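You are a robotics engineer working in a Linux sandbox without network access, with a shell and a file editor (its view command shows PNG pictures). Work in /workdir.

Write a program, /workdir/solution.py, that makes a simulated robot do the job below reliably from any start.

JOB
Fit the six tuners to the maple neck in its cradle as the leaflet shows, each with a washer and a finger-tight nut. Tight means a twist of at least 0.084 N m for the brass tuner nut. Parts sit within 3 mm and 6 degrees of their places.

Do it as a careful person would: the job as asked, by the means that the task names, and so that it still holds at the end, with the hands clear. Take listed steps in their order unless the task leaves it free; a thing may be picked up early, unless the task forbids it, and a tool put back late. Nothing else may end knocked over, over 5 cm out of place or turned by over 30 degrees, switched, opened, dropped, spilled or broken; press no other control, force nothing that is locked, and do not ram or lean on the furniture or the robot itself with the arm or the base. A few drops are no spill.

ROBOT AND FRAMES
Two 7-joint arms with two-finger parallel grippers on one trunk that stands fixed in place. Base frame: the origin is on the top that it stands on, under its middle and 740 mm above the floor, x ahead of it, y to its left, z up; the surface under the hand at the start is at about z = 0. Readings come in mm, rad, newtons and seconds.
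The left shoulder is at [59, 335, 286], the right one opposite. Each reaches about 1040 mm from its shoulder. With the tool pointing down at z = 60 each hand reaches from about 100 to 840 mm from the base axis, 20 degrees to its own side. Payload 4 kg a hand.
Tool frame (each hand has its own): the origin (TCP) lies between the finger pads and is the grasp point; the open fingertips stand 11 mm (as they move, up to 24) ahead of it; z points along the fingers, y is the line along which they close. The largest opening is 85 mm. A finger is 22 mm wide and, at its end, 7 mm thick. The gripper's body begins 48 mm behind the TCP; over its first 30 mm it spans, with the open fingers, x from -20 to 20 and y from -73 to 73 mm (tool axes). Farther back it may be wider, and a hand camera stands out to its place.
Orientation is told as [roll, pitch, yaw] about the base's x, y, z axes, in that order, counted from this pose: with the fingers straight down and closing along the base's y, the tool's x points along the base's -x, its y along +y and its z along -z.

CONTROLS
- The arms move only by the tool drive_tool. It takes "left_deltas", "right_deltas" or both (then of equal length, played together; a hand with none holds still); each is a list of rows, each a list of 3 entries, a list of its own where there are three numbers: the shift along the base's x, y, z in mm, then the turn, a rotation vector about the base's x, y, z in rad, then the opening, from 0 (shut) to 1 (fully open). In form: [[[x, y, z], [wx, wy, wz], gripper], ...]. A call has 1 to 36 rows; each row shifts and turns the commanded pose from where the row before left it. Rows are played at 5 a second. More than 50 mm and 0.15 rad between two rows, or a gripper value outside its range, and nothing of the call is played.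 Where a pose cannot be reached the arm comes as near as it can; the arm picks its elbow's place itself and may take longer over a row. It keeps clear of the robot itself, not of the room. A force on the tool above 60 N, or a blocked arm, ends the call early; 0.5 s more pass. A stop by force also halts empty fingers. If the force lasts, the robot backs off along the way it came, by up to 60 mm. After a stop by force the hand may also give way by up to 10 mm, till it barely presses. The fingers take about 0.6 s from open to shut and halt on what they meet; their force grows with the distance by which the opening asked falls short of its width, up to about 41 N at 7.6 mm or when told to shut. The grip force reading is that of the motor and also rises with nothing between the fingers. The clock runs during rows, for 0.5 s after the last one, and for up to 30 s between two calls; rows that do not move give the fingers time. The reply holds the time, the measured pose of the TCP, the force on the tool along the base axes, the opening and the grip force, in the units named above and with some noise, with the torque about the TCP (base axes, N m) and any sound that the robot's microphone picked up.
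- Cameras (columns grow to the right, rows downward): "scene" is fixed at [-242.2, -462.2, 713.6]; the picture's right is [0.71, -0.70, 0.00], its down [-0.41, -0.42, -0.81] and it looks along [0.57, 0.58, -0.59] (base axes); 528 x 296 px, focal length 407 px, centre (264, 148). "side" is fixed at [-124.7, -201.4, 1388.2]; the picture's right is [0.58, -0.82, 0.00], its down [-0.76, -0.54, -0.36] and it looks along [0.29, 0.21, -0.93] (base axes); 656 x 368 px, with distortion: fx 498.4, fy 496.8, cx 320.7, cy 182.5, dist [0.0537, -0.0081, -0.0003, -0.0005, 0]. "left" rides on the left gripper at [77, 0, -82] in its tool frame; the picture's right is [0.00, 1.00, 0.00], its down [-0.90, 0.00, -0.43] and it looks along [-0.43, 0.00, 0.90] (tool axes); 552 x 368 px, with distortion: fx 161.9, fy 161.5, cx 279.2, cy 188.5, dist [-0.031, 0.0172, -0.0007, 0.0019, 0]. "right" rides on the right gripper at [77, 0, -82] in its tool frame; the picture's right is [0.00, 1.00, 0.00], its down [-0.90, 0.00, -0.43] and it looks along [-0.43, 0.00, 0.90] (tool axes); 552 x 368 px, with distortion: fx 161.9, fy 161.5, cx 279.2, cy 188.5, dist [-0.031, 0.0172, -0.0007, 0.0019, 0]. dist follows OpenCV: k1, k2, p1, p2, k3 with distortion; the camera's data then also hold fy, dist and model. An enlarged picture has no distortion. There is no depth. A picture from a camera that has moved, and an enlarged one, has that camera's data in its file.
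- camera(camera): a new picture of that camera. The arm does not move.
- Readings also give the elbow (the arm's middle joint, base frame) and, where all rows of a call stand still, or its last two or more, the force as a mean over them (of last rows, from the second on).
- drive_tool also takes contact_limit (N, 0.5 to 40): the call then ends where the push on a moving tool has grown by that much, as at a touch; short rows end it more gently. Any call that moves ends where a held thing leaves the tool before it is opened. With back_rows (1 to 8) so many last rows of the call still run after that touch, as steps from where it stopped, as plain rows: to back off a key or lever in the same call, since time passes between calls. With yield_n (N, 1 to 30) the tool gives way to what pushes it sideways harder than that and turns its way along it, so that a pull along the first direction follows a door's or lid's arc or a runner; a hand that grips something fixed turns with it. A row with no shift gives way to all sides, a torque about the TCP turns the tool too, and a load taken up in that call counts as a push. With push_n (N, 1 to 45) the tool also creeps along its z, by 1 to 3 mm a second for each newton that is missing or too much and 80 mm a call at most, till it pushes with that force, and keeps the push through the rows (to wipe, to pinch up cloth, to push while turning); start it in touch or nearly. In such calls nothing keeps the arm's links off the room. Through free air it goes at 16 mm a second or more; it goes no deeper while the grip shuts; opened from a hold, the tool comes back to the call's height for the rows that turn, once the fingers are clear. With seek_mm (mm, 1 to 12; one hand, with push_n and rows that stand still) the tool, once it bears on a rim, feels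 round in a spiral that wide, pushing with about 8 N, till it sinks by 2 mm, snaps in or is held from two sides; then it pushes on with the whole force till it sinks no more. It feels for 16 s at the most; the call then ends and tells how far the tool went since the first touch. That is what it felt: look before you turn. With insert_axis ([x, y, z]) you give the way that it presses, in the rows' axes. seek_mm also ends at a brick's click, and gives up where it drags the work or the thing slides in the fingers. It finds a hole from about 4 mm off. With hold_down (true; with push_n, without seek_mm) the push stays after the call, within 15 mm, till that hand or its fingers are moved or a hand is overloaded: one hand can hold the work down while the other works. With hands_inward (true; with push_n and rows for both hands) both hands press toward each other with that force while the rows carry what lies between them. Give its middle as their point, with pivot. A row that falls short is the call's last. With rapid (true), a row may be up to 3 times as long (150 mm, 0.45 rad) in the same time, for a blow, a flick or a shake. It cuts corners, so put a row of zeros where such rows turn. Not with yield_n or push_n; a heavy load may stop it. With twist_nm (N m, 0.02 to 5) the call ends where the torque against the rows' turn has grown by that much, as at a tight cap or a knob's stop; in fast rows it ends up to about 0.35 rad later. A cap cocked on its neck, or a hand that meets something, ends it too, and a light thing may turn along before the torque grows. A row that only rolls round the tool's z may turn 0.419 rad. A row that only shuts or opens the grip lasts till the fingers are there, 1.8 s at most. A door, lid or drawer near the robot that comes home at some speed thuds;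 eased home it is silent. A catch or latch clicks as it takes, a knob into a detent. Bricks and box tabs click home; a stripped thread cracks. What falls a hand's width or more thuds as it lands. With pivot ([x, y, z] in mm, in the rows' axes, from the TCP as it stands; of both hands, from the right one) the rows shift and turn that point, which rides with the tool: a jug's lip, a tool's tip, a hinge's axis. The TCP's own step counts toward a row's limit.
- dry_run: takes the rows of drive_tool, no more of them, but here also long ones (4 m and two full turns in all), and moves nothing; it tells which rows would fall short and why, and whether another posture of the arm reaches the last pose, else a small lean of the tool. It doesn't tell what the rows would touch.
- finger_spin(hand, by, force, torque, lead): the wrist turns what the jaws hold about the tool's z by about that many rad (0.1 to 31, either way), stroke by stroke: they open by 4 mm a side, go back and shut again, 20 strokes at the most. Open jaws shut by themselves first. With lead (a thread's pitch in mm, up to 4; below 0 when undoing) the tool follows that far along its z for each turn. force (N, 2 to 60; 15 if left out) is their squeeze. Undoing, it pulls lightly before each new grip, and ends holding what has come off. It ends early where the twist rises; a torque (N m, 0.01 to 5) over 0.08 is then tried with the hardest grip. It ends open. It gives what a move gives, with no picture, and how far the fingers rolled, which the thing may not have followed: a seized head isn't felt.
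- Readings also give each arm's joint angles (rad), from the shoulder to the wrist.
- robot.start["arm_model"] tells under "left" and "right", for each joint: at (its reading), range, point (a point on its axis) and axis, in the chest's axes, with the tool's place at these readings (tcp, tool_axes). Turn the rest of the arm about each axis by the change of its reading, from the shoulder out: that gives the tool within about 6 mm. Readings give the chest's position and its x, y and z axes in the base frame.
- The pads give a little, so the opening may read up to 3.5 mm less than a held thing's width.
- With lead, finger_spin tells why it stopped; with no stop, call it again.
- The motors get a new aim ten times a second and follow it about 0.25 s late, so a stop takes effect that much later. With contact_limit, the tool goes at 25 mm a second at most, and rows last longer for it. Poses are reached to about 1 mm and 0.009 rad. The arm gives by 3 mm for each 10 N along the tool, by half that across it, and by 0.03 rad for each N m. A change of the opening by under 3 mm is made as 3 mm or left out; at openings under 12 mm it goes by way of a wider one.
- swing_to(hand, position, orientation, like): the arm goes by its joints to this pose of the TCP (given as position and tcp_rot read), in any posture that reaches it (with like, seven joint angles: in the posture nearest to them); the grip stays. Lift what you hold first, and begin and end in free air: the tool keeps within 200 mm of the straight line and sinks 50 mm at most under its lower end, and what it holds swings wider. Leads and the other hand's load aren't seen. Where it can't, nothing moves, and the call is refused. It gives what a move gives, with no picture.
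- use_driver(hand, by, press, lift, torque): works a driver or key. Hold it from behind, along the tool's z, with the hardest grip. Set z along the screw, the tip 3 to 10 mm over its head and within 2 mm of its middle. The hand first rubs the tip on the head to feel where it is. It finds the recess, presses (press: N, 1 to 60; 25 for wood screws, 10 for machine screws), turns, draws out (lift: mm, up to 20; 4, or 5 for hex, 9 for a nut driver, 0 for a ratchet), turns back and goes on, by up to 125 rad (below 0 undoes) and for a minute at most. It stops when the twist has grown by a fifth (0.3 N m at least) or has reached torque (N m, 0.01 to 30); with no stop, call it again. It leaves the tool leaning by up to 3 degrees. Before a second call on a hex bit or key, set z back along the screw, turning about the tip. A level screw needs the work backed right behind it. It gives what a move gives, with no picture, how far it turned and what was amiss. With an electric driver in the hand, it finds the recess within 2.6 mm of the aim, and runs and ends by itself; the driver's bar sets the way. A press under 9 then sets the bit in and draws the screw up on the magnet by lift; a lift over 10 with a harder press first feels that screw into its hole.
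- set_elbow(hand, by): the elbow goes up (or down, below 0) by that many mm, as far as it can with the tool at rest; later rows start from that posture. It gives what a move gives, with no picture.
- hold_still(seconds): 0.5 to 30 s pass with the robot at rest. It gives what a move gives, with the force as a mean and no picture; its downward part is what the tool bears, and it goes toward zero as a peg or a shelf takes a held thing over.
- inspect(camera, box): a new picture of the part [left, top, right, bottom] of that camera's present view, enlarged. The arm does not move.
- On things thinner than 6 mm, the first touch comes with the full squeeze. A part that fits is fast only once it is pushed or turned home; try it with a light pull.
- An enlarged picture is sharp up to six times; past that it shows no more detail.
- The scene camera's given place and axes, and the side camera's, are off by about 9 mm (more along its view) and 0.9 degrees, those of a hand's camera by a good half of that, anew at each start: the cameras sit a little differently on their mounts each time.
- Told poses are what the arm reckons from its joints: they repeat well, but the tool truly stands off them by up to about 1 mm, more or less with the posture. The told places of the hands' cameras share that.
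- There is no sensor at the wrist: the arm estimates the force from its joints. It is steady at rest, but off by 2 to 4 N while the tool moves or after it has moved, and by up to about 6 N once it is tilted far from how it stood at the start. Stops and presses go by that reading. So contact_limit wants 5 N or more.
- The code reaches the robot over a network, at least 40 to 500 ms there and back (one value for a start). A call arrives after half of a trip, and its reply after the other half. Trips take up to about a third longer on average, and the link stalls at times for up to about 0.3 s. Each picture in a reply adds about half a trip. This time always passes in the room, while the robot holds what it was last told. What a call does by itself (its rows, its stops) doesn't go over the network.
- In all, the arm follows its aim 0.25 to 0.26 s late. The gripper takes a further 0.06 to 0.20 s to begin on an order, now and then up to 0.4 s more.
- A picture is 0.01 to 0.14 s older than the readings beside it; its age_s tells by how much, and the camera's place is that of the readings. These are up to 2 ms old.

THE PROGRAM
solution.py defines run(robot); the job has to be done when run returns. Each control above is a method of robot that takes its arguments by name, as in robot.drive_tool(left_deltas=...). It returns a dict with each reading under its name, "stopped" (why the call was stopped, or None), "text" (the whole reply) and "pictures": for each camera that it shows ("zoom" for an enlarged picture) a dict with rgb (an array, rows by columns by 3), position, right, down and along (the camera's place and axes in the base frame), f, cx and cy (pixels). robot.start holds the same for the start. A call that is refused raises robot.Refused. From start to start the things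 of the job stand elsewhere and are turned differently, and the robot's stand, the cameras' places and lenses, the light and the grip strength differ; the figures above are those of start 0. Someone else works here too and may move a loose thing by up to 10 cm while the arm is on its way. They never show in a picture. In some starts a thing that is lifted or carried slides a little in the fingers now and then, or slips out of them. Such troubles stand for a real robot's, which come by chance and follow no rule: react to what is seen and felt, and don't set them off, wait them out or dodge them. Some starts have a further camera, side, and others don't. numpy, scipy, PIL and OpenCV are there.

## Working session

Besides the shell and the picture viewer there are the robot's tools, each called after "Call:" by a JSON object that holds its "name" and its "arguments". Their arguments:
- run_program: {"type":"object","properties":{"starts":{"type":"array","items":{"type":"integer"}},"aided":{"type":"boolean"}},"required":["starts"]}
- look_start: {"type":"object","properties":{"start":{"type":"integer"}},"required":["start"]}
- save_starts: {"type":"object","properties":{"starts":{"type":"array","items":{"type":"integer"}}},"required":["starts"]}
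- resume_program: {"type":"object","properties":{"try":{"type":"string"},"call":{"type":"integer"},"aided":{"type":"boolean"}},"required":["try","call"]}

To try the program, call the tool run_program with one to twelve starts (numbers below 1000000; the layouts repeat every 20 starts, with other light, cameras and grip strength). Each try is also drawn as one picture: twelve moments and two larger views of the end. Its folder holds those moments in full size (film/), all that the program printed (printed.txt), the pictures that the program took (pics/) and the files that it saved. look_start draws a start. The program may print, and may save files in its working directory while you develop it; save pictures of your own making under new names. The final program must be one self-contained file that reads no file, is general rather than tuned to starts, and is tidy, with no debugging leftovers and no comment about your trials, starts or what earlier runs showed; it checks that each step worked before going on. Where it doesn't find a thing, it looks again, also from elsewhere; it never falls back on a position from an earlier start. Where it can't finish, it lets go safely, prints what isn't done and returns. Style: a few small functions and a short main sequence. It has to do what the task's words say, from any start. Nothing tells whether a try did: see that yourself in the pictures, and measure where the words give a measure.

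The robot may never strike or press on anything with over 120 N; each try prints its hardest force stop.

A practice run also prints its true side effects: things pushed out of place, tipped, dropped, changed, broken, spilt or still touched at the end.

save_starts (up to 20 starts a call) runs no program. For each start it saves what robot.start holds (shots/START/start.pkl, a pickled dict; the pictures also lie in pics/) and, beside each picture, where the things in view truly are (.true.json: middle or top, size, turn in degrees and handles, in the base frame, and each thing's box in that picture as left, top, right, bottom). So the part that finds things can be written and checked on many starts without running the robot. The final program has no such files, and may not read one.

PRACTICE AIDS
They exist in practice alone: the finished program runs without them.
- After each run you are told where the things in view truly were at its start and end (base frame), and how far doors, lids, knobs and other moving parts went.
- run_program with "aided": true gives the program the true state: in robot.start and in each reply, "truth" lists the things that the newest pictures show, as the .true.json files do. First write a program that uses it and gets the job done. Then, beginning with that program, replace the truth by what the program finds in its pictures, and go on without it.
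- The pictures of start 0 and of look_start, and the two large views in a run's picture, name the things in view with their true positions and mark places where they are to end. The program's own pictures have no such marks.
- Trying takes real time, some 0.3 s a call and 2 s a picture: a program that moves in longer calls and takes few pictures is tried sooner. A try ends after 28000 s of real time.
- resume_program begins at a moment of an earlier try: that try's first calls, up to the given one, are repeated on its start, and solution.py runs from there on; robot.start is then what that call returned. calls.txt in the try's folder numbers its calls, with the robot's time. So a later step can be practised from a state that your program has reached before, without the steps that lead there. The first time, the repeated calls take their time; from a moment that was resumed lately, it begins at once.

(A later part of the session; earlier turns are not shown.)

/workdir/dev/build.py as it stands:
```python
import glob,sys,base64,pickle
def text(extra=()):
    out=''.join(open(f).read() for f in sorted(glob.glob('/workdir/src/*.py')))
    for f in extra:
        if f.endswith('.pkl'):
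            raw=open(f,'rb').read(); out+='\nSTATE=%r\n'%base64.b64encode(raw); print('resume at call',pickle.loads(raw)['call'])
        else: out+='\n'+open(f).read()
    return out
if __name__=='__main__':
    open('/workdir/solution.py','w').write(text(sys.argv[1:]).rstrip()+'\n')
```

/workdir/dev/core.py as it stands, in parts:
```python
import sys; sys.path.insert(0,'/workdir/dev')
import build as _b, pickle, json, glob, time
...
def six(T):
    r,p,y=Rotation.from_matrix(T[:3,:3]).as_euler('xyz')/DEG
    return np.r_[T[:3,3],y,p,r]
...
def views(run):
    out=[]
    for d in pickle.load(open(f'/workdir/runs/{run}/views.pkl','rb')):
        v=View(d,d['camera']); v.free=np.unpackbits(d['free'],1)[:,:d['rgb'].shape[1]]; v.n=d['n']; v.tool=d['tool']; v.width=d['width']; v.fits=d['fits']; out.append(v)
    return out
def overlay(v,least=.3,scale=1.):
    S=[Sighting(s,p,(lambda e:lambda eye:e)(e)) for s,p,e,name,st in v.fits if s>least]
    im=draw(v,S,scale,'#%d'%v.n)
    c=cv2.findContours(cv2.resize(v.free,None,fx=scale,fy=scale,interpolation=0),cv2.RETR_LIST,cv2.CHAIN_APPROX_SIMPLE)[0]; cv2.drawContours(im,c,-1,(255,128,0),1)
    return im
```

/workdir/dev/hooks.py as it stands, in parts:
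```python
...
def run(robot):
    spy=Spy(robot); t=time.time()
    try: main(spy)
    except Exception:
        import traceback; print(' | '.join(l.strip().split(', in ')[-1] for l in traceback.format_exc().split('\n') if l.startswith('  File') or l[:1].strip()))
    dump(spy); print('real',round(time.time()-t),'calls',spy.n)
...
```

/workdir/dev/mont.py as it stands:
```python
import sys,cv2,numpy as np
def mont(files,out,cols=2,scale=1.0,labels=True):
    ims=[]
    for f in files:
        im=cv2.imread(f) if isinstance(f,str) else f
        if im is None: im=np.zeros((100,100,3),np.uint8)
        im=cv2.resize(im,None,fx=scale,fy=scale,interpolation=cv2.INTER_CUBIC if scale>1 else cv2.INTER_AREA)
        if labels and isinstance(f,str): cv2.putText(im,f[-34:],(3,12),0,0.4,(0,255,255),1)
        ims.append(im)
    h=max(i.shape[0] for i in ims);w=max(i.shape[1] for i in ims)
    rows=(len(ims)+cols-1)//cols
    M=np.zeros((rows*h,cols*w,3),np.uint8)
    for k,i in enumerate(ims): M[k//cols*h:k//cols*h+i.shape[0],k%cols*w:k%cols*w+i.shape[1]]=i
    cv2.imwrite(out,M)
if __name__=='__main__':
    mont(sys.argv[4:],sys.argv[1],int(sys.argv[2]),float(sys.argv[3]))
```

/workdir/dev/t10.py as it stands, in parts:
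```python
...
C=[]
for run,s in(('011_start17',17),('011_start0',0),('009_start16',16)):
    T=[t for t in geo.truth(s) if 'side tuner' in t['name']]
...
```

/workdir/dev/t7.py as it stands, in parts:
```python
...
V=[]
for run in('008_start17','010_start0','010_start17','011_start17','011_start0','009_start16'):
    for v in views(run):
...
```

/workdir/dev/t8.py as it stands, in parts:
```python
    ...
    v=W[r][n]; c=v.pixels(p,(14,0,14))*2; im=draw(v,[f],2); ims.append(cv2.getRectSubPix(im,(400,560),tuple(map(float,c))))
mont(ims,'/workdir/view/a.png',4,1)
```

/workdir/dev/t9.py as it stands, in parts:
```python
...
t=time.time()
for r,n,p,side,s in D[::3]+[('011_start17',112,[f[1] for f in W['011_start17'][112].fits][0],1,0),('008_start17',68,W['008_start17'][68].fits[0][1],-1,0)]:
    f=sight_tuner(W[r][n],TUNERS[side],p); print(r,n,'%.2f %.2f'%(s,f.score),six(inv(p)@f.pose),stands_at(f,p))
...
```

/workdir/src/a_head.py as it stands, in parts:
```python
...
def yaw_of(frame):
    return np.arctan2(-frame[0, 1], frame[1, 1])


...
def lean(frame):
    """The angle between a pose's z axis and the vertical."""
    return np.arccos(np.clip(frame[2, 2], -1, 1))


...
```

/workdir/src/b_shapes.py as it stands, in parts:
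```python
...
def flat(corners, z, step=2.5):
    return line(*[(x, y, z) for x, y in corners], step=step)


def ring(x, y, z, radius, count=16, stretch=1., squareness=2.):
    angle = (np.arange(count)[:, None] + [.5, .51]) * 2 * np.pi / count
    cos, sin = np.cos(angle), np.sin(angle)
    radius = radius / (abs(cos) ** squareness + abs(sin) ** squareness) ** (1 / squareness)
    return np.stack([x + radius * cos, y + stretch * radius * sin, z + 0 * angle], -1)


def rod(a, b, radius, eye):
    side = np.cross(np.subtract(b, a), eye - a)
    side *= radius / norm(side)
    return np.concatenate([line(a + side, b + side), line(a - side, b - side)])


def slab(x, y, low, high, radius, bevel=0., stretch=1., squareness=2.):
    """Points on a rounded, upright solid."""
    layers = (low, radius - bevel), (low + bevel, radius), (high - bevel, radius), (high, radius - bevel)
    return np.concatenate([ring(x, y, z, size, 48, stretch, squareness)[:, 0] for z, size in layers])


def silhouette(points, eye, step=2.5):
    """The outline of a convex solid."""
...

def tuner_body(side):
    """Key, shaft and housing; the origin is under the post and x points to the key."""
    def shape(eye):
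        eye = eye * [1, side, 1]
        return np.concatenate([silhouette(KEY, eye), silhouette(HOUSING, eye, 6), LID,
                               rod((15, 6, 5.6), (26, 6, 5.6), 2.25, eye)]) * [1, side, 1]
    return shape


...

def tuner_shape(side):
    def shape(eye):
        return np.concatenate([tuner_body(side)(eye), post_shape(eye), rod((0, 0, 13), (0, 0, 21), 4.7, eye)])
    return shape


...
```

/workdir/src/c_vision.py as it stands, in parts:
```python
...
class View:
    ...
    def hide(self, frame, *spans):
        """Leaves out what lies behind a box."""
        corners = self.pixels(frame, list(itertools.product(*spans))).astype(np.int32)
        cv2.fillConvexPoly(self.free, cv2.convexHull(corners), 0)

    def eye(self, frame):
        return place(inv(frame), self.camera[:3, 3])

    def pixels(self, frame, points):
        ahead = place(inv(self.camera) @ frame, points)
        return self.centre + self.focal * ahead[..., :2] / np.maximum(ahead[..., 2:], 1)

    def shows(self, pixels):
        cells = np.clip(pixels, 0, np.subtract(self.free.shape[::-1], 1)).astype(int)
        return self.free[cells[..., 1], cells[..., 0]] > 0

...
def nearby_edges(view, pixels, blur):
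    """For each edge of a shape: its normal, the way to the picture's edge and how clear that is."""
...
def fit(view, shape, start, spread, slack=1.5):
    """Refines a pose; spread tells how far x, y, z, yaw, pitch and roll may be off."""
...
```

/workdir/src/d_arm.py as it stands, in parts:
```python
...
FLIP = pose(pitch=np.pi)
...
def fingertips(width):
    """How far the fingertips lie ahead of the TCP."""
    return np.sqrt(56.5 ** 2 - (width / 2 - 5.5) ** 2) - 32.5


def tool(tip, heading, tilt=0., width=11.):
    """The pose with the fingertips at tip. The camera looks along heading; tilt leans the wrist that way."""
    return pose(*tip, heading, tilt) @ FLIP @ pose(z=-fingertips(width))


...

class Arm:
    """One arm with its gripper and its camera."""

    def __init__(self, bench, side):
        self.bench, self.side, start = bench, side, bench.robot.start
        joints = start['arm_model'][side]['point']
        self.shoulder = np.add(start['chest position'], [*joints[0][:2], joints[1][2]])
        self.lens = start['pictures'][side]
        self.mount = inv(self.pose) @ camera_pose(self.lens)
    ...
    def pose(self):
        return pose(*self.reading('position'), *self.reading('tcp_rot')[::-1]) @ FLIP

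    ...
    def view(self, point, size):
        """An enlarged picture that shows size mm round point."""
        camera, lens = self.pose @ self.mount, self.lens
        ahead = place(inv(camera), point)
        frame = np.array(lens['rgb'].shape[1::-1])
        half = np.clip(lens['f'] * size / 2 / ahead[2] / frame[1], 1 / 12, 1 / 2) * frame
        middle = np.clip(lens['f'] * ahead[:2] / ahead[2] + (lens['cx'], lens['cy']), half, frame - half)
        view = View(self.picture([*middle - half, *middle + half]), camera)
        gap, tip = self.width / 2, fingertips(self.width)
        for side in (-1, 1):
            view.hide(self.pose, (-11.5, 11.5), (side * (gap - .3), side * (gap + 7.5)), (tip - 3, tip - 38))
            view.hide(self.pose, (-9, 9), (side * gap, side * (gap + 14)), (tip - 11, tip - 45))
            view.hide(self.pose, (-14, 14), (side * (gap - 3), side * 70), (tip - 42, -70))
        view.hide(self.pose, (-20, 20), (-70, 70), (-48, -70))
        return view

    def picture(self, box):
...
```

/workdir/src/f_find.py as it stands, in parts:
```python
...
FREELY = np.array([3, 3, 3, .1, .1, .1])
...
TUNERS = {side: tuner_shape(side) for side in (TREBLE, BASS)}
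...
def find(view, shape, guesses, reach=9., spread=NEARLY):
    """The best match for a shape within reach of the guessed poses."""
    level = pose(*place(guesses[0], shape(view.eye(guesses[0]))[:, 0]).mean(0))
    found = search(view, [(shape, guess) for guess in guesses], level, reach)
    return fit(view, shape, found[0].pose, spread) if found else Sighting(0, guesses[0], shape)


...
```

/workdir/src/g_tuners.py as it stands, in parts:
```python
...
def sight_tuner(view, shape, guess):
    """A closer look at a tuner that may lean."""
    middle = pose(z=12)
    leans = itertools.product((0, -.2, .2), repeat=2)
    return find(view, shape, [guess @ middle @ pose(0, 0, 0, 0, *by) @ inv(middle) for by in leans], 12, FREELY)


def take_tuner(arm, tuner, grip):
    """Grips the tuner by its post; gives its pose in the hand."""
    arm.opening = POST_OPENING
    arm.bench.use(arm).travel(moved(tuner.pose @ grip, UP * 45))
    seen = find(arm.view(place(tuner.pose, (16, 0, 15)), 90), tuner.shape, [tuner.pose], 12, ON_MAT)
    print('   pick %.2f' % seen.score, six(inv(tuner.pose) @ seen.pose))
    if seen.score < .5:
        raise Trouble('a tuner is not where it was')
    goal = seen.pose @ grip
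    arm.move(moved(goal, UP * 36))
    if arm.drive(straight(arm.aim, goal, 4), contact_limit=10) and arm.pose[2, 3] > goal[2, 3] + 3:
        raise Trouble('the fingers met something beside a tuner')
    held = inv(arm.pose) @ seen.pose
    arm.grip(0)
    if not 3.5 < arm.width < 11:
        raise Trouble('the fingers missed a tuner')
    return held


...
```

Call:
{"name": "run_program", "arguments": {"starts": [0,17], "aided": true}}

```text
start 0: the program ran to its end; ended at 167 s after 82 calls; force stops 0; side effects: none; picture: runs/012_start0/film.png
truly, at the start (base frame, mm): fretted maple neck middle [415.0, 75.0, 15.0], turned -89.0 degrees; bass side tuner middle [321.0, 302.0, 22.0], turned -135.0 degrees; tuner washer middle [296.0, 123.0, 21.0], turned -93.0 degrees; bass side tuner middle [321.0, 428.0, 22.0], turned -177.0 degrees; tuner washer middle [294.0, 83.0, 21.0], turned -93.0 degrees; bass side tuner middle [175.0, 526.0, 22.0], turned -33.0 degrees; tuner washer middle [292.0, 43.0, 21.0], turned -93.0 degrees; treble side tuner middle [291.0, 615.0, 22.0], turned -121.0 degrees; tuner washer middle [290.0, 3.0, 21.0], turned -93.0 degrees; treble side tuner middle [264.0, 557.0, 22.0], turned -76.0 degrees; tuner washer middle [288.0, -37.0, 21.0], turned -93.0 degrees; treble side tuner middle [129.0, 399.0, 22.0], turned -150.0 degrees; tuner washer middle [286.0, -77.0, 21.0], turned -93.0 degrees; brass tuner nut middle [338.0, 121.0, 23.0], turned -93.0 degrees; brass tuner nut middle [336.0, 81.0, 23.0], turned -93.0 degrees; brass tuner nut middle [334.0, 41.0, 23.0], turned -93.0 degrees
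truly, at the end (base frame, mm): fretted maple neck middle [415.0, 75.0, 15.0], turned -89.0 degrees; bass side tuner middle [246.0, 251.0, 36.0], turned -90.0 degrees; tuner washer middle [296.0, 123.0, 21.0], turned -93.0 degrees; bass side tuner middle [321.0, 428.0, 22.0], turned -177.0 degrees; tuner washer middle [294.0, 83.0, 21.0], turned -93.0 degrees; bass side tuner middle [175.0, 526.0, 22.0], turned -33.0 degrees; tuner washer middle [292.0, 43.0, 21.0], turned -93.0 degrees; treble side tuner middle [291.0, 615.0, 22.0], turned -121.0 degrees; tuner washer middle [290.0, 3.0, 21.0], turned -93.0 degrees; treble side tuner middle [264.0, 557.0, 22.0], turned -76.0 degrees; tuner washer middle [288.0, -37.0, 21.0], turned -93.0 degrees; treble side tuner middle [126.0, 422.0, 7.0], turned 1.0 degrees; tuner washer middle [286.0, -77.0, 21.0], turned -93.0 degrees; brass tuner nut middle [338.0, 121.0, 23.0], turned -93.0 degrees; brass tuner nut middle [336.0, 81.0, 23.0], turned -93.0 degrees; brass tuner nut middle [334.0, 41.0, 23.0], turned -93.0 degrees
right True [ -0.16   4.63 -12.22  -0.05  -0.39   0.4 ]
left True [ 1.9   3.24  0.36  0.16 -0.15  0.14]
nest [206.01 292.97  20.     0.24   0.     0.  ] neck [413.36 304.84  14.5    0.84   0.     0.  ] rack [312.25  20.96  21.6   -2.96   0.     0.  ]
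tuner -1 [312.78 317.15   0.   -45.49] left [180. -15.] [228.23 254.22  14.     0.11]
   pick 0.63 [-0.77 -0.63  0.    0.64  0.    0.  ]
   in hand 0.69 [ 0.25  0.35  2.78 -0.49  3.26 -0.41] nest 0.73 [ 1.13  0.99 -0.19] at [ 0.26  0.42 14.11 -0.33  3.48 -0.52]
   in hand 0.63 [-1.66 -0.27  0.5   0.18  5.36 -0.47] nest 0.61 [ 0.82  1.08 -0.03] at [-1.26 -0.12  3.73  0.18  5.53 -0.57]
#66 drive_tool {'left_deltas': 8, 'contact_limit': 7} t 145.2 ('l', [231.3, 254.6, 57.3], [-0.016, -0.11, -3.124], 'F', [-0.5, 1.1, 6.4], 'T', [-0.17, 0.11, 0.27], 'w', 9.2, 41.1) ['left hand out of reach, approached as far as the arm can: row 4 (row 4: joint 4 at its end (1 is at the shoulder); short by 3.0 mm and 0.0 rad)', 'stopped in row 4 (left hand): contact']
   in hand 0.64 [ 1.38 -0.02 -0.4  -0.36 -4.71 -0.51] nest 0.61 [0.95 0.74 0.02] at [ 1.62 -0.39  6.82 -0.01 -4.57 -0.42]
   in hand 0.66 [-0.69 -0.05 -0.25  0.13  1.46  0.32] nest 0.67 [1.22 0.57 0.08] at [-0.77 -0.55  3.1  -0.05  1.71  0.11]
   set 0.65 [ 0.27 -0.3   0.03 -0.31 -1.04  0.06] True
tuner 1 [140.19 383.59   0.   119.54] left [-135.   33.] [ 184.23  254.14   14.   -179.89]
   pick 0.52 [ 2.32 -1.47  0.    1.19  0.    0.  ]
#82 drive_tool {'left_deltas': 36} t 166.8 ('l', [170.4, 428.2, 112.2], [-0.01, 0.576, -0.52], 'F', [-2.0, 1.0, 1.4], 'T', [-0.34, -0.35, 0.12], 'w', 0.0, 32.9) ['stopped in row 5 (left hand): the held thing left the tool']
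Traceback (most recent call last): | run | main | fit_tuners | fit_tuner | set_tuner | travel | arrive | <run_path>.Trouble: the left hand did not get to its place
real 77 calls 82

start 17: the program ran to its end; ended at 148 s after 78 calls; force stops 0; side effects: tn tuner0 is still touched; picture: runs/012_start17/film.png
truly, at the start (base frame, mm): fretted maple neck middle [417.0, 298.0, 15.0], turned -90.0 degrees; bass side tuner middle [297.0, 463.0, 22.0], turned -67.0 degrees; tuner washer middle [288.0, 364.0, 21.0], turned -86.0 degrees; bass side tuner middle [305.0, 645.0, 22.0], turned -68.0 degrees; tuner washer middle [290.0, 325.0, 21.0], turned -86.0 degrees; bass side tuner middle [194.0, 759.0, 22.0], turned 104.0 degrees; tuner washer middle [293.0, 285.0, 21.0], turned -86.0 degrees; treble side tuner middle [63.0, 588.0, 22.0], turned 118.0 degrees; tuner washer middle [295.0, 245.0, 21.0], turned -86.0 degrees; treble side tuner middle [278.0, 766.0, 22.0], turned 83.0 degrees; tuner washer middle [298.0, 205.0, 21.0], turned -86.0 degrees; treble side tuner middle [343.0, 901.0, 22.0], turned -64.0 degrees; tuner washer middle [300.0, 165.0, 21.0], turned -86.0 degrees; brass tuner nut middle [329.0, 367.0, 23.0], turned -86.0 degrees; brass tuner nut middle [332.0, 327.0, 23.0], turned -86.0 degrees; brass tuner nut middle [335.0, 287.0, 23.0], turned -86.0 degrees
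truly, at the end (base frame, mm): fretted maple neck middle [417.0, 298.0, 15.0], turned -90.0 degrees; bass side tuner middle [244.0, 502.0, 43.0], turned -90.0 degrees; tuner washer middle [288.0, 364.0, 21.0], turned -86.0 degrees; bass side tuner middle [305.0, 645.0, 22.0], turned -68.0 degrees; tuner washer middle [290.0, 325.0, 21.0], turned -86.0 degrees; bass side tuner middle [194.0, 759.0, 22.0], turned 104.0 degrees; tuner washer middle [293.0, 285.0, 21.0], turned -86.0 degrees; treble side tuner middle [63.0, 588.0, 22.0], turned 118.0 degrees; tuner washer middle [295.0, 245.0, 21.0], turned -86.0 degrees; treble side tuner middle [278.0, 766.0, 22.0], turned 83.0 degrees; tuner washer middle [298.0, 205.0, 21.0], turned -86.0 degrees; treble side tuner middle [343.0, 901.0, 22.0], turned -64.0 degrees; tuner washer middle [300.0, 165.0, 21.0], turned -86.0 degrees; brass tuner nut middle [329.0, 367.0, 23.0], turned -86.0 degrees; brass tuner nut middle [332.0, 327.0, 23.0], turned -86.0 degrees; brass tuner nut middle [335.0, 287.0, 23.0], turned -86.0 degrees
-1.89  10.05 -11.97] nest 0.59 [-0.08  0.04  0.45] at [ -0.79  -0.69  13.09  -2.     9.93 -11.79]
#67 drive_tool {'left_deltas': 3} t 137.8 ('l', [227.9, 505.0, 53.8], [-0.011, 0.079, 3.124], 'F', [-1.0, 1.0, 0.8], 'T', [-0.18, -0.15, 0.03], 'w', 9.3, 27.2) ['left hand out of reach, approached as far as the arm can: row 1 (row 1: joint 4 at its end (1 is at the shoulder); short by 2.0 mm and 0.087 rad)']
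#68 drive_tool {'left_deltas': 3} t 138.7 ('l', [227.9, 505.0, 53.8], [-0.011, 0.079, 3.124], 'F', [-0.8, 1.1, 0.6], 'T', [-0.2, -0.18, 0.03], 'w', 9.3, 26.8) ['left hand out of reach, approached as far as the arm can: row 1 (row 1: joint 4 at its end (1 is at the shoulder); short by 3.0 mm and 0.087 rad)']
   in hand 0.55 [ 0.6  -0.29  1.31 -0.14 -3.52 -1.07] nest 0.58 [-0.31 -0.32  0.27] at [  0.33  -0.63  13.79  -1.35   6.58 -12.78]
#71 drive_tool {'left_deltas': 2} t 141.2 ('l', [227.8, 505.1, 53.8], [-0.011, 0.079, 3.126], 'F', [-0.3, -0.5, 0.0], 'T', [-0.17, -0.16, -0.03], 'w', 9.3, 26.6) ['left hand out of reach, approached as far as the arm can: row 1 (row 1: joint 4 at its end (1 is at the shoulder); short by 5.0 mm and 0.122 rad)']
#72 drive_tool {'left_deltas': 2} t 142.2 ('l', [227.8, 505.1, 53.8], [-0.011, 0.079, 3.124], 'F', [-0.4, -0.3, 0.1], 'T', [-0.16, -0.15, -0.03], 'w', 9.3, 26.4) ['left hand out of reach, approached as far as the arm can: row 1 (row 1: joint 4 at its end (1 is at the shoulder); short by 5.0 mm and 0.122 rad)']
   in hand 0.58 [-0.43  0.44  2.34  1.62  3.1  11.57] nest 0.56 [-0.05 -0.33  0.14] at [ 1.07  0.61 16.29 -0.67  9.67 -1.19]
#75 drive_tool {'left_deltas': 2} t 144.7 ('l', [228.2, 505.0, 53.8], [-0.012, 0.08, 3.124], 'F', [-1.0, -0.7, 1.1], 'T', [-0.05, -0.11, -0.02], 'w', 9.3, 26.6) ['left hand out of reach, approached as far as the arm can: row 1 (row 1: joint 4 at its end (1 is at the shoulder); short by 5.0 mm and 0.087 rad)']
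#76 drive_tool {'left_deltas': 2} t 145.9 ('l', [227.5, 504.9, 53.8], [-0.012, 0.087, 3.124], 'F', [-0.7, -0.4, 0.4], 'T', [-0.04, -0.1, -0.01], 'w', 9.3, 26.6) ['left hand out of reach, approached as far as the arm can: row 1 (row 1: joint 4 at its end (1 is at the shoulder); short by 5.0 mm and 0.087 rad)']
   in hand 0.49 [-0.57  1.39  3.51 -2.12 12.29 12.48] nest 0.57 [-0.17  0.02  0.19] at [ 0.64  2.79 19.67 -2.91 20.57 10.45]
Traceback (most recent call last): | run | main | fit_tuners | fit_tuner | set_tuner | <run_path>.Trouble: a tuner has slid in the fingers
real 70 calls 78
```

```bash
cd /workdir; grep -v "^#" runs/012_start17/printed.txt | cut -c1-170 | sed -n 4,12p; python3 - <<'E'
import sys; sys.path.insert(0,'/workdir/dev')
from core import *
ims=[]
for run,a,b in(('012_start17',48,67),('012_start0',76,82)):
    for v in views(run):
        if a<=v.n<=b:
            f=[f for f in v.fits if f[3]=='tuner_shape']
            if not f: continue
            v.fits=f; c=v.pixels(f[0][1],(14,0,14))*1.6; ims.append(cv2.getRectSubPix(overlay(v,.1,1.6),(330,480),tuple(map(float,c)))); cv2.putText(ims[-1],str(v.n),(3,14),0,.5,(0,255,255))
mont(ims,'/workdir/view/a.png',5,1)
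E
```

```text
tuner -1 [279.64 460.28  -0.    21.99] left [180.  -0.] [229.28 504.93  14.    -0.03]
   pick 0.65 [ 0.19 -0.89  0.    0.71  0.    0.  ]
   in hand 0.69 [-0.56 -0.99  0.71  0.28  0.66 -0.32] nest 0.67 [-0.33 -0.17  0.07] at [-0.01 -1.57 13.31  0.48  0.78  0.03]
   in hand 0.67 [-0.23 -0.24  2.95  0.33  3.86 -0.25] nest 0.56 [-0.38 -0.18 -0.07] at [ 0.24 -0.6   3.69  0.39  4.01 -0.17]
   in hand 0.57 [ -0.93  -0.47   6.52  -1.89  10.05 -11.97] nest 0.59 [-0.08  0.04  0.45] at [ -0.79  -0.69  13.09  -2.     9.93 -11.79]
   in hand 0.55 [ 0.6  -0.29  1.31 -0.14 -3.52 -1.07] nest 0.58 [-0.31 -0.32  0.27] at [  0.33  -0.63  13.79  -1.35   6.58 -12.78]
   in hand 0.58 [-0.43  0.44  2.34  1.62  3.1  11.57] nest 0.56 [-0.05 -0.33  0.14] at [ 1.07  0.61 16.29 -0.67  9.67 -1.19]
   in hand 0.49 [-0.57  1.39  3.51 -2.12 12.29 12.48] nest 0.57 [-0.17  0.02  0.19] at [ 0.64  2.79 19.67 -2.91 20.57 10.45]
Traceback (most recent call last): | run | main | fit_tuners | fit_tuner | set_tuner | <run_path>.Trouble: a tuner has slid in the fingers
```

View /workdir/view/a.png

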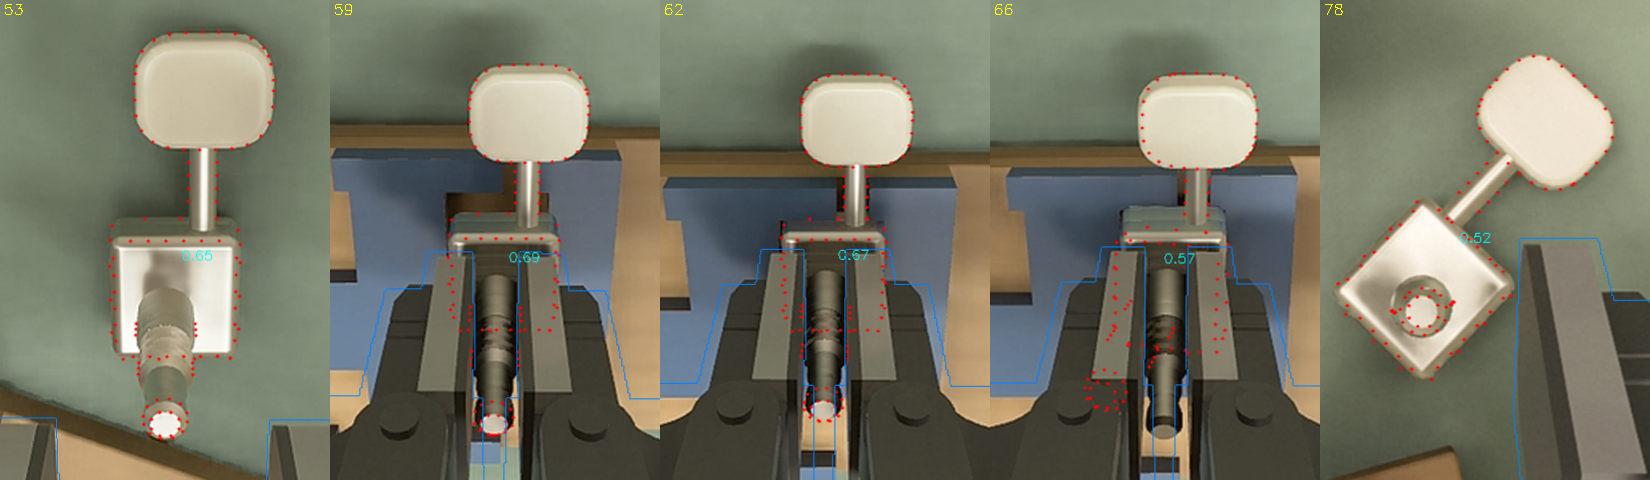

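```bash
cd /workdir; python3 - <<'E'
p='src/d_arm.py'; s=open(p).read()
a=s.index("        gap, tip = self.width / 2"); b=s.index("        return view\n")
s=s[:a]+"        hide_hand(view, self.pose, self.width)\n"+s[b:]
s=s.replace('''class Arm:''','''def hide_hand(view, hand, width):
    gap, tip = width / 2, fingertips(width)
    for side in (-1, 1):
        view.hide(hand, (-11.5, 11.5), (side * gap, side * (gap + 7.5)), (tip - 3, tip - 38))
        view.hide(hand, (-9, 9), (side * (gap + 1), side * (gap + 14)), (tip - 11, tip - 45))
        view.hide(hand, (-14, 14), (side * (gap + 1), side * 70), (tip - 42, -70))
    view.hide(hand, (-20, 20), (-70, 70), (-48, -70))


class Arm:''')
open(p,'w').write(s)
p='dev/core.py'; s=open(p).read()
s=s.replace("v.free=np.unpackbits(d['free'],1)[:,:d['rgb'].shape[1]];","hide_hand(v,d['tool'],d['width']);")
open(p,'w').write(s)
E
cat > dev/t8.py <<'E'
from core import *
P=dict(kx=35.2,ky=6,kz0=3.6,kz1=8.2,ka=8.8,kb=10.6,hx=1.6,ha=11,hb=10.5,lx0=-8.2,lx1=12.6,ly0=-8.3,ly1=11.3,lz=11,sr=2.25,cr=4.7,tr=4,pr=3,tip=2,top=44.7,low=42)
def model(P,side):
    p=type('p',(),P); S=[1,side,1]
    key=slab(p.kx,p.ky,p.kz0,p.kz1,p.ka,.8,p.kb/p.ka,3.1)*S
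    hou=slab(p.hx,1.5,0,11,p.ha,1.3,p.hb/p.ha,20)*S
    lid=flat([(p.lx1,p.ly0),(p.lx1,p.ly1),(p.lx0,p.ly1),(p.lx0,p.ly0),(p.lx1,p.ly0)],p.lz,3.5)*S
    knob=slab(0,0,p.low,p.top,p.pr,p.pr-p.tip)
    def shape(eye):
        return [silhouette(key,eye),silhouette(hou,eye,6),lid,rod((15,p.ky*side,5.6),(26,p.ky*side,5.6),p.sr,eye),rod((0,0,13),(0,0,21),p.cr,eye),rod((0,0,26),(0,0,33),p.tr,eye),silhouette(knob,eye,1.7),ring(0,0,p.top,p.tip,8)]
    return shape
D=[]
for run in('008_start17','010_start0','010_start17','011_start17','011_start0','009_start16','012_start0'):
    for v in views(run):
        for s,p,e,name,st in v.fits:
            if name=='tuner_shape' and s>.55 and norm(v.eye(p))<240 and lean(p)<.03:
                side=1 if e[:20,0,1].mean()>0 else -1
                if v.width>15: p=pose(*p[:2,3],0 if p[2,3]<7 else 14,yaw_of(p))
                D.append((v,p,side,v.width>15))
print(len(D),sum(d[3] for d in D))
def refit(P,SP):
    M={s:model(P,s) for s in(1,-1)}
    return [fit(v,(lambda m:lambda e:np.concatenate(m(e)))(M[side]),p,SP,1) for v,p,side,free in D]
def score(P,F):
    M={s:model(P,s) for s in(1,-1)}; out=[]
    for (v,p,side,free),f in zip(D,F):
        o=[]
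        for e in M[side](v.eye(f.pose)):
            px=v.pixels(f.pose,e); w=nearby_edges(v,px,1.2)[2]; o.append((w.sum(),v.shows(px[:,0]).sum()))
        out.append(o)
    o=np.sum(out,0); return o[:,0]/o[:,1]
def report():
    F=refit(P,FREELY); E=np.array([six(inv(d[1])@f.pose) for d,f in zip(D,F)]); fr=np.array([d[3] for d in D])
    print(' free',E[fr].mean(0),E[fr].std(0),'held',E[~fr].mean(0),E[~fr].std(0))
report()
for it in range(3):
    F=refit(P,np.array([1,1,.3,.03,.002,.002])); print('fit %.3f'%np.mean([f.score for f in F]),score(P,F))
    for k in P:
        P[k]=round(max((P[k]+d*.2 for d in(-3,-1,0,1,3)),key=lambda x:score({**P,k:x},F).sum()),2)
    print(list(P.items())); report()
E
cd dev; time python3 t8.py 2>&1 | tr -d "'()" | cut -c1-400
```

```text
68 45
 free [ 0.09 -0.06 -0.42  0.11 -1.02 -0.09] [0.17 0.17 1.   0.25 0.77 0.33] held [-0.06  0.02 -0.1   0.03 -0.18  0.02] [0.28 0.39 1.1  0.52 0.86 0.52]
fit 0.656 [0.86 0.53 0.48 0.84 0.77 0.71 0.62 0.76]
[kx, 35.2, ky, 6.0, kz0, 3.4, kz1, 8.0, ka, 8.8, kb, 10.6, hx, 1.8, ha, 10.8, hb, 10.5, lx0, -7.6, lx1, 12.4, ly0, -8.9, ly1, 11.9, lz, 11.2, sr, 2.25, cr, 4.5, tr, 4.0, pr, 3.0, tip, 2.0, top, 44.7, low, 42.6]
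 free [-0.   -0.05  0.33  0.09 -0.26 -0.08] [0.15 0.3  0.64 0.4  0.44 0.22] held [-0.16  0.06  0.03 -0.04  0.01  0.06] [0.29 0.48 0.81 0.67 0.83 0.65]
fit 0.721 [0.87 0.59 0.67 0.85 0.78 0.72 0.69 0.76]
[kx, 35.2, ky, 6.0, kz0, 3.2, kz1, 7.8, ka, 8.8, kb, 10.6, hx, 2.0, ha, 10.8, hb, 10.5, lx0, -7.4, lx1, 12.2, ly0, -8.9, ly1, 11.9, lz, 11.0, sr, 2.25, cr, 4.5, tr, 4.0, pr, 3.0, tip, 2.0, top, 44.7, low, 42.6]
 free [-0.06 -0.05  0.59  0.1  -0.   -0.09] [0.17 0.29 0.44 0.39 0.34 0.21] held [-0.22  0.07  0.04 -0.04  0.11  0.07] [0.33 0.49 0.91 0.71 0.89 0.65]
fit 0.733 [0.87 0.61 0.69 0.85 0.78 0.72 0.7  0.76]
[kx, 35.2, ky, 6.0, kz0, 3.0, kz1, 7.8, ka, 8.8, kb, 10.6, hx, 2.0, ha, 10.8, hb, 10.5, lx0, -7.4, lx1, 12.2, ly0, -8.9, ly1, 11.9, lz, 11.0, sr, 2.25, cr, 4.5, tr, 4.0, pr, 3.0, tip, 2.0, top, 44.7, low, 42.6]
 free [-0.09 -0.05  0.52  0.09 -0.02 -0.08] [0.18 0.29 0.44 0.4  0.34 0.21] held [-0.26  0.07 -0.08 -0.05  0.01  0.06] [0.36 0.48 0.93 0.7  0.89 0.64]
real	0m41.462s
user	0m41.465s
sys	0m0.155s
```

```bash
cd /workdir; python3 - <<'E'
p='src/b_shapes.py'; s=open(p).read()
a=s.index('KEY = '); b=s.index('def tuner_body')
s=s[:a]+'''KEY = slab(35.2, 6, 3.1, 7.9, 8.83, .8, 1.205, 3.1)
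HOUSING = slab(2, 1.5, 0, 11, 10.8, 1.3, .972, 20)
LID = flat([(12.2, -8.9), (12.2, 11.9), (-7.4, 11.9), (-7.4, -8.9), (12.2, -8.9)], 11, 3.5)
KNOB = slab(0, 0, 42.6, 44.7, 3, 1)


'''+s[b:]
s=s.replace("21), 4.7, eye","21), 4.5, eye")
open(p,'w').write(s)
p='src/g_tuners.py'; s=open(p).read()
a=s.index('    middle = pose(z=12)'); b=s.index('def take_tuner')
s=s[:a]+'''    leans = [(0, 0), (.25, 0), (-.25, 0), (0, .25), (0, -.25)]
    found = [find(view, shape, [guess @ pose(0, 0, 12, 0, *by) @ pose(z=-12)], 9, FREELY) for by in leans]
    return max(found, key=lambda seen: seen.score - .15 * lean(inv(guess) @ seen.pose))


'''+s[b:]
open(p,'w').write(s)
E
cat > dev/t9.py <<'E'
from core import *
for run in('012_start17','012_start0','011_start17'):
    for v in views(run):
        if v.tool[2,3]>110 or (run[:3]=='011' and not 95<v.n<120): continue
        for s,p,e,name,st in v.fits:
            if name=='tuner_shape':
                side=1 if e[:20,0,1].mean()>0 else -1
                if lean(p)>.1: p=pose(*p[:3,3],yaw_of(p))
                f=sight_tuner(v,TUNERS[side],p); print(run,v.n,v.width,'%.2f %.2f'%(s,f.score),six(f.pose),six(inv(v.tool@FLIP)@f.pose)[[0,1,2,4,5]])
E
cd dev; python3 t9.py | cut -c1-170
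```

```text
012_start17 53 26.0 0.65 0.76 [280.14 459.61   0.31  22.53   0.08   0.1 ] [ -0.84   0.06 -81.19  -0.1    0.22]
012_start17 59 9.3 0.69 0.72 [228.96 503.56  28.72   0.12   3.05   0.29] [  0.9   -0.26 -34.89   2.82   0.11]
012_start17 62 9.3 0.67 0.71 [228.89 504.23  17.31   0.11   3.94  -0.1 ] [  1.05   0.12 -33.79   4.34  -0.32]
012_start17 66 9.3 0.57 0.56 [229.46 504.84  28.93  -0.01   2.18   2.27] [ -0.28  -0.2  -24.98   6.72   1.72]
012_start17 70 9.3 0.55 0.56 [229.59 504.14  27.98  -0.79   5.06 -11.48] [  0.19   0.81 -25.87   9.47 -12.1 ]
012_start17 74 9.3 0.58 0.59 [230.22 505.72  33.25  -1.21  13.46   0.46] [ -0.1   -0.85 -20.74  18.16  -0.15]
012_start17 78 9.3 0.49 0.58 [229.99 505.64  34.15  -0.81  14.44  -4.37] [ -0.24  -0.11 -19.58  20.46  -4.56]
012_start0 54 26.3 0.63 0.75 [311.71 317.36  -0.01 -44.86  -0.07   0.03] [-15.02   0.61 -82.64 -15.08  -0.05]
012_start0 59 9.2 0.69 0.61 [227.37 254.76  27.54  -0.47   4.78  -0.19] [ -2.78  -0.17 -37.11 -10.23   0.13]
012_start0 62 9.2 0.63 0.60 [227.77 255.24  17.75   0.11   6.31  -0.04] [ -1.59   0.06 -35.97  -5.38  -0.2 ]
012_start0 67 9.2 0.64 0.64 [229.7  255.14  19.43  -0.3   -4.18   0.34] [ -2.58   0.04 -37.82 -10.51  -0.45]
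012_start0 72 9.2 0.66 0.62 [228.03 254.64  16.5   -0.31   1.36   0.59] [ -2.51   0.07 -37.43  -9.77  -0.39]
012_start0 75 25.5 0.65 0.75 [229.42 254.46  14.45  -0.2   -0.27   0.02] [-12.61   1.77 -83.46 -11.17  -0.88]
012_start0 78 25.5 0.52 0.69 [140.04 386.26  -0.02 120.3   -0.39   0.2 ] [ 34.72   2.01 -77.26  22.54 -24.08]
011_start17 97 25.7 0.67 0.78 [229.58 588.84  14.23   0.43   0.09  -0.22] [ -0.68   0.01 -85.87  -1.11  -0.46]
011_start17 100 25.7 0.62 0.72 [260.69 763.92  -0.17  -6.46  -0.62  -0.23] [  0.35   0.35 -86.58  -0.79   0.17]
011_start17 105 9.3 0.73 0.80 [ 186.24  588.8    27.02 -179.08   -0.71   -0.44] [  0.95   0.   -41.99  -1.11   0.08]
011_start17 112 25.7 0.48 0.74 [ 188.37  589.12   18.13 -176.16   15.99    0.87] [  1.68   1.07 -83.49  13.88   0.71]
011_start17 115 25.7 0.55 0.72 [ 355.73  911.51    0.07 -153.67   -0.71   -0.34] [  8.46   1.67 -86.09   8.57  -0.08]
```

```bash
cd /workdir; python3 - <<'E'
import sys; sys.path.insert(0,'/workdir/dev')
from core import *
ims=[]
for run,n in(('012_start17',59),('012_start17',62),('012_start0',59),('011_start17',105)):
    v=[v for v in views(run) if v.n==n][0]
    s,p,e,name,st=[f for f in v.fits if f[3]=='tuner_shape'][0]; side=1 if e[:20,0,1].mean()>0 else -1
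    f=sight_tuner(v,TUNERS[side],p); v.fits=[(f.score,f.pose,f.shape(v.eye(f.pose)),'',p)]
    c=v.pixels(p,(10,2*side,16))*3; ims.append(cv2.getRectSubPix(overlay(v,.1,3),(400,860),tuple(map(float,c))))
mont(ims,'/workdir/view/a.png',4,1)
E
```

```text
(no output)
```

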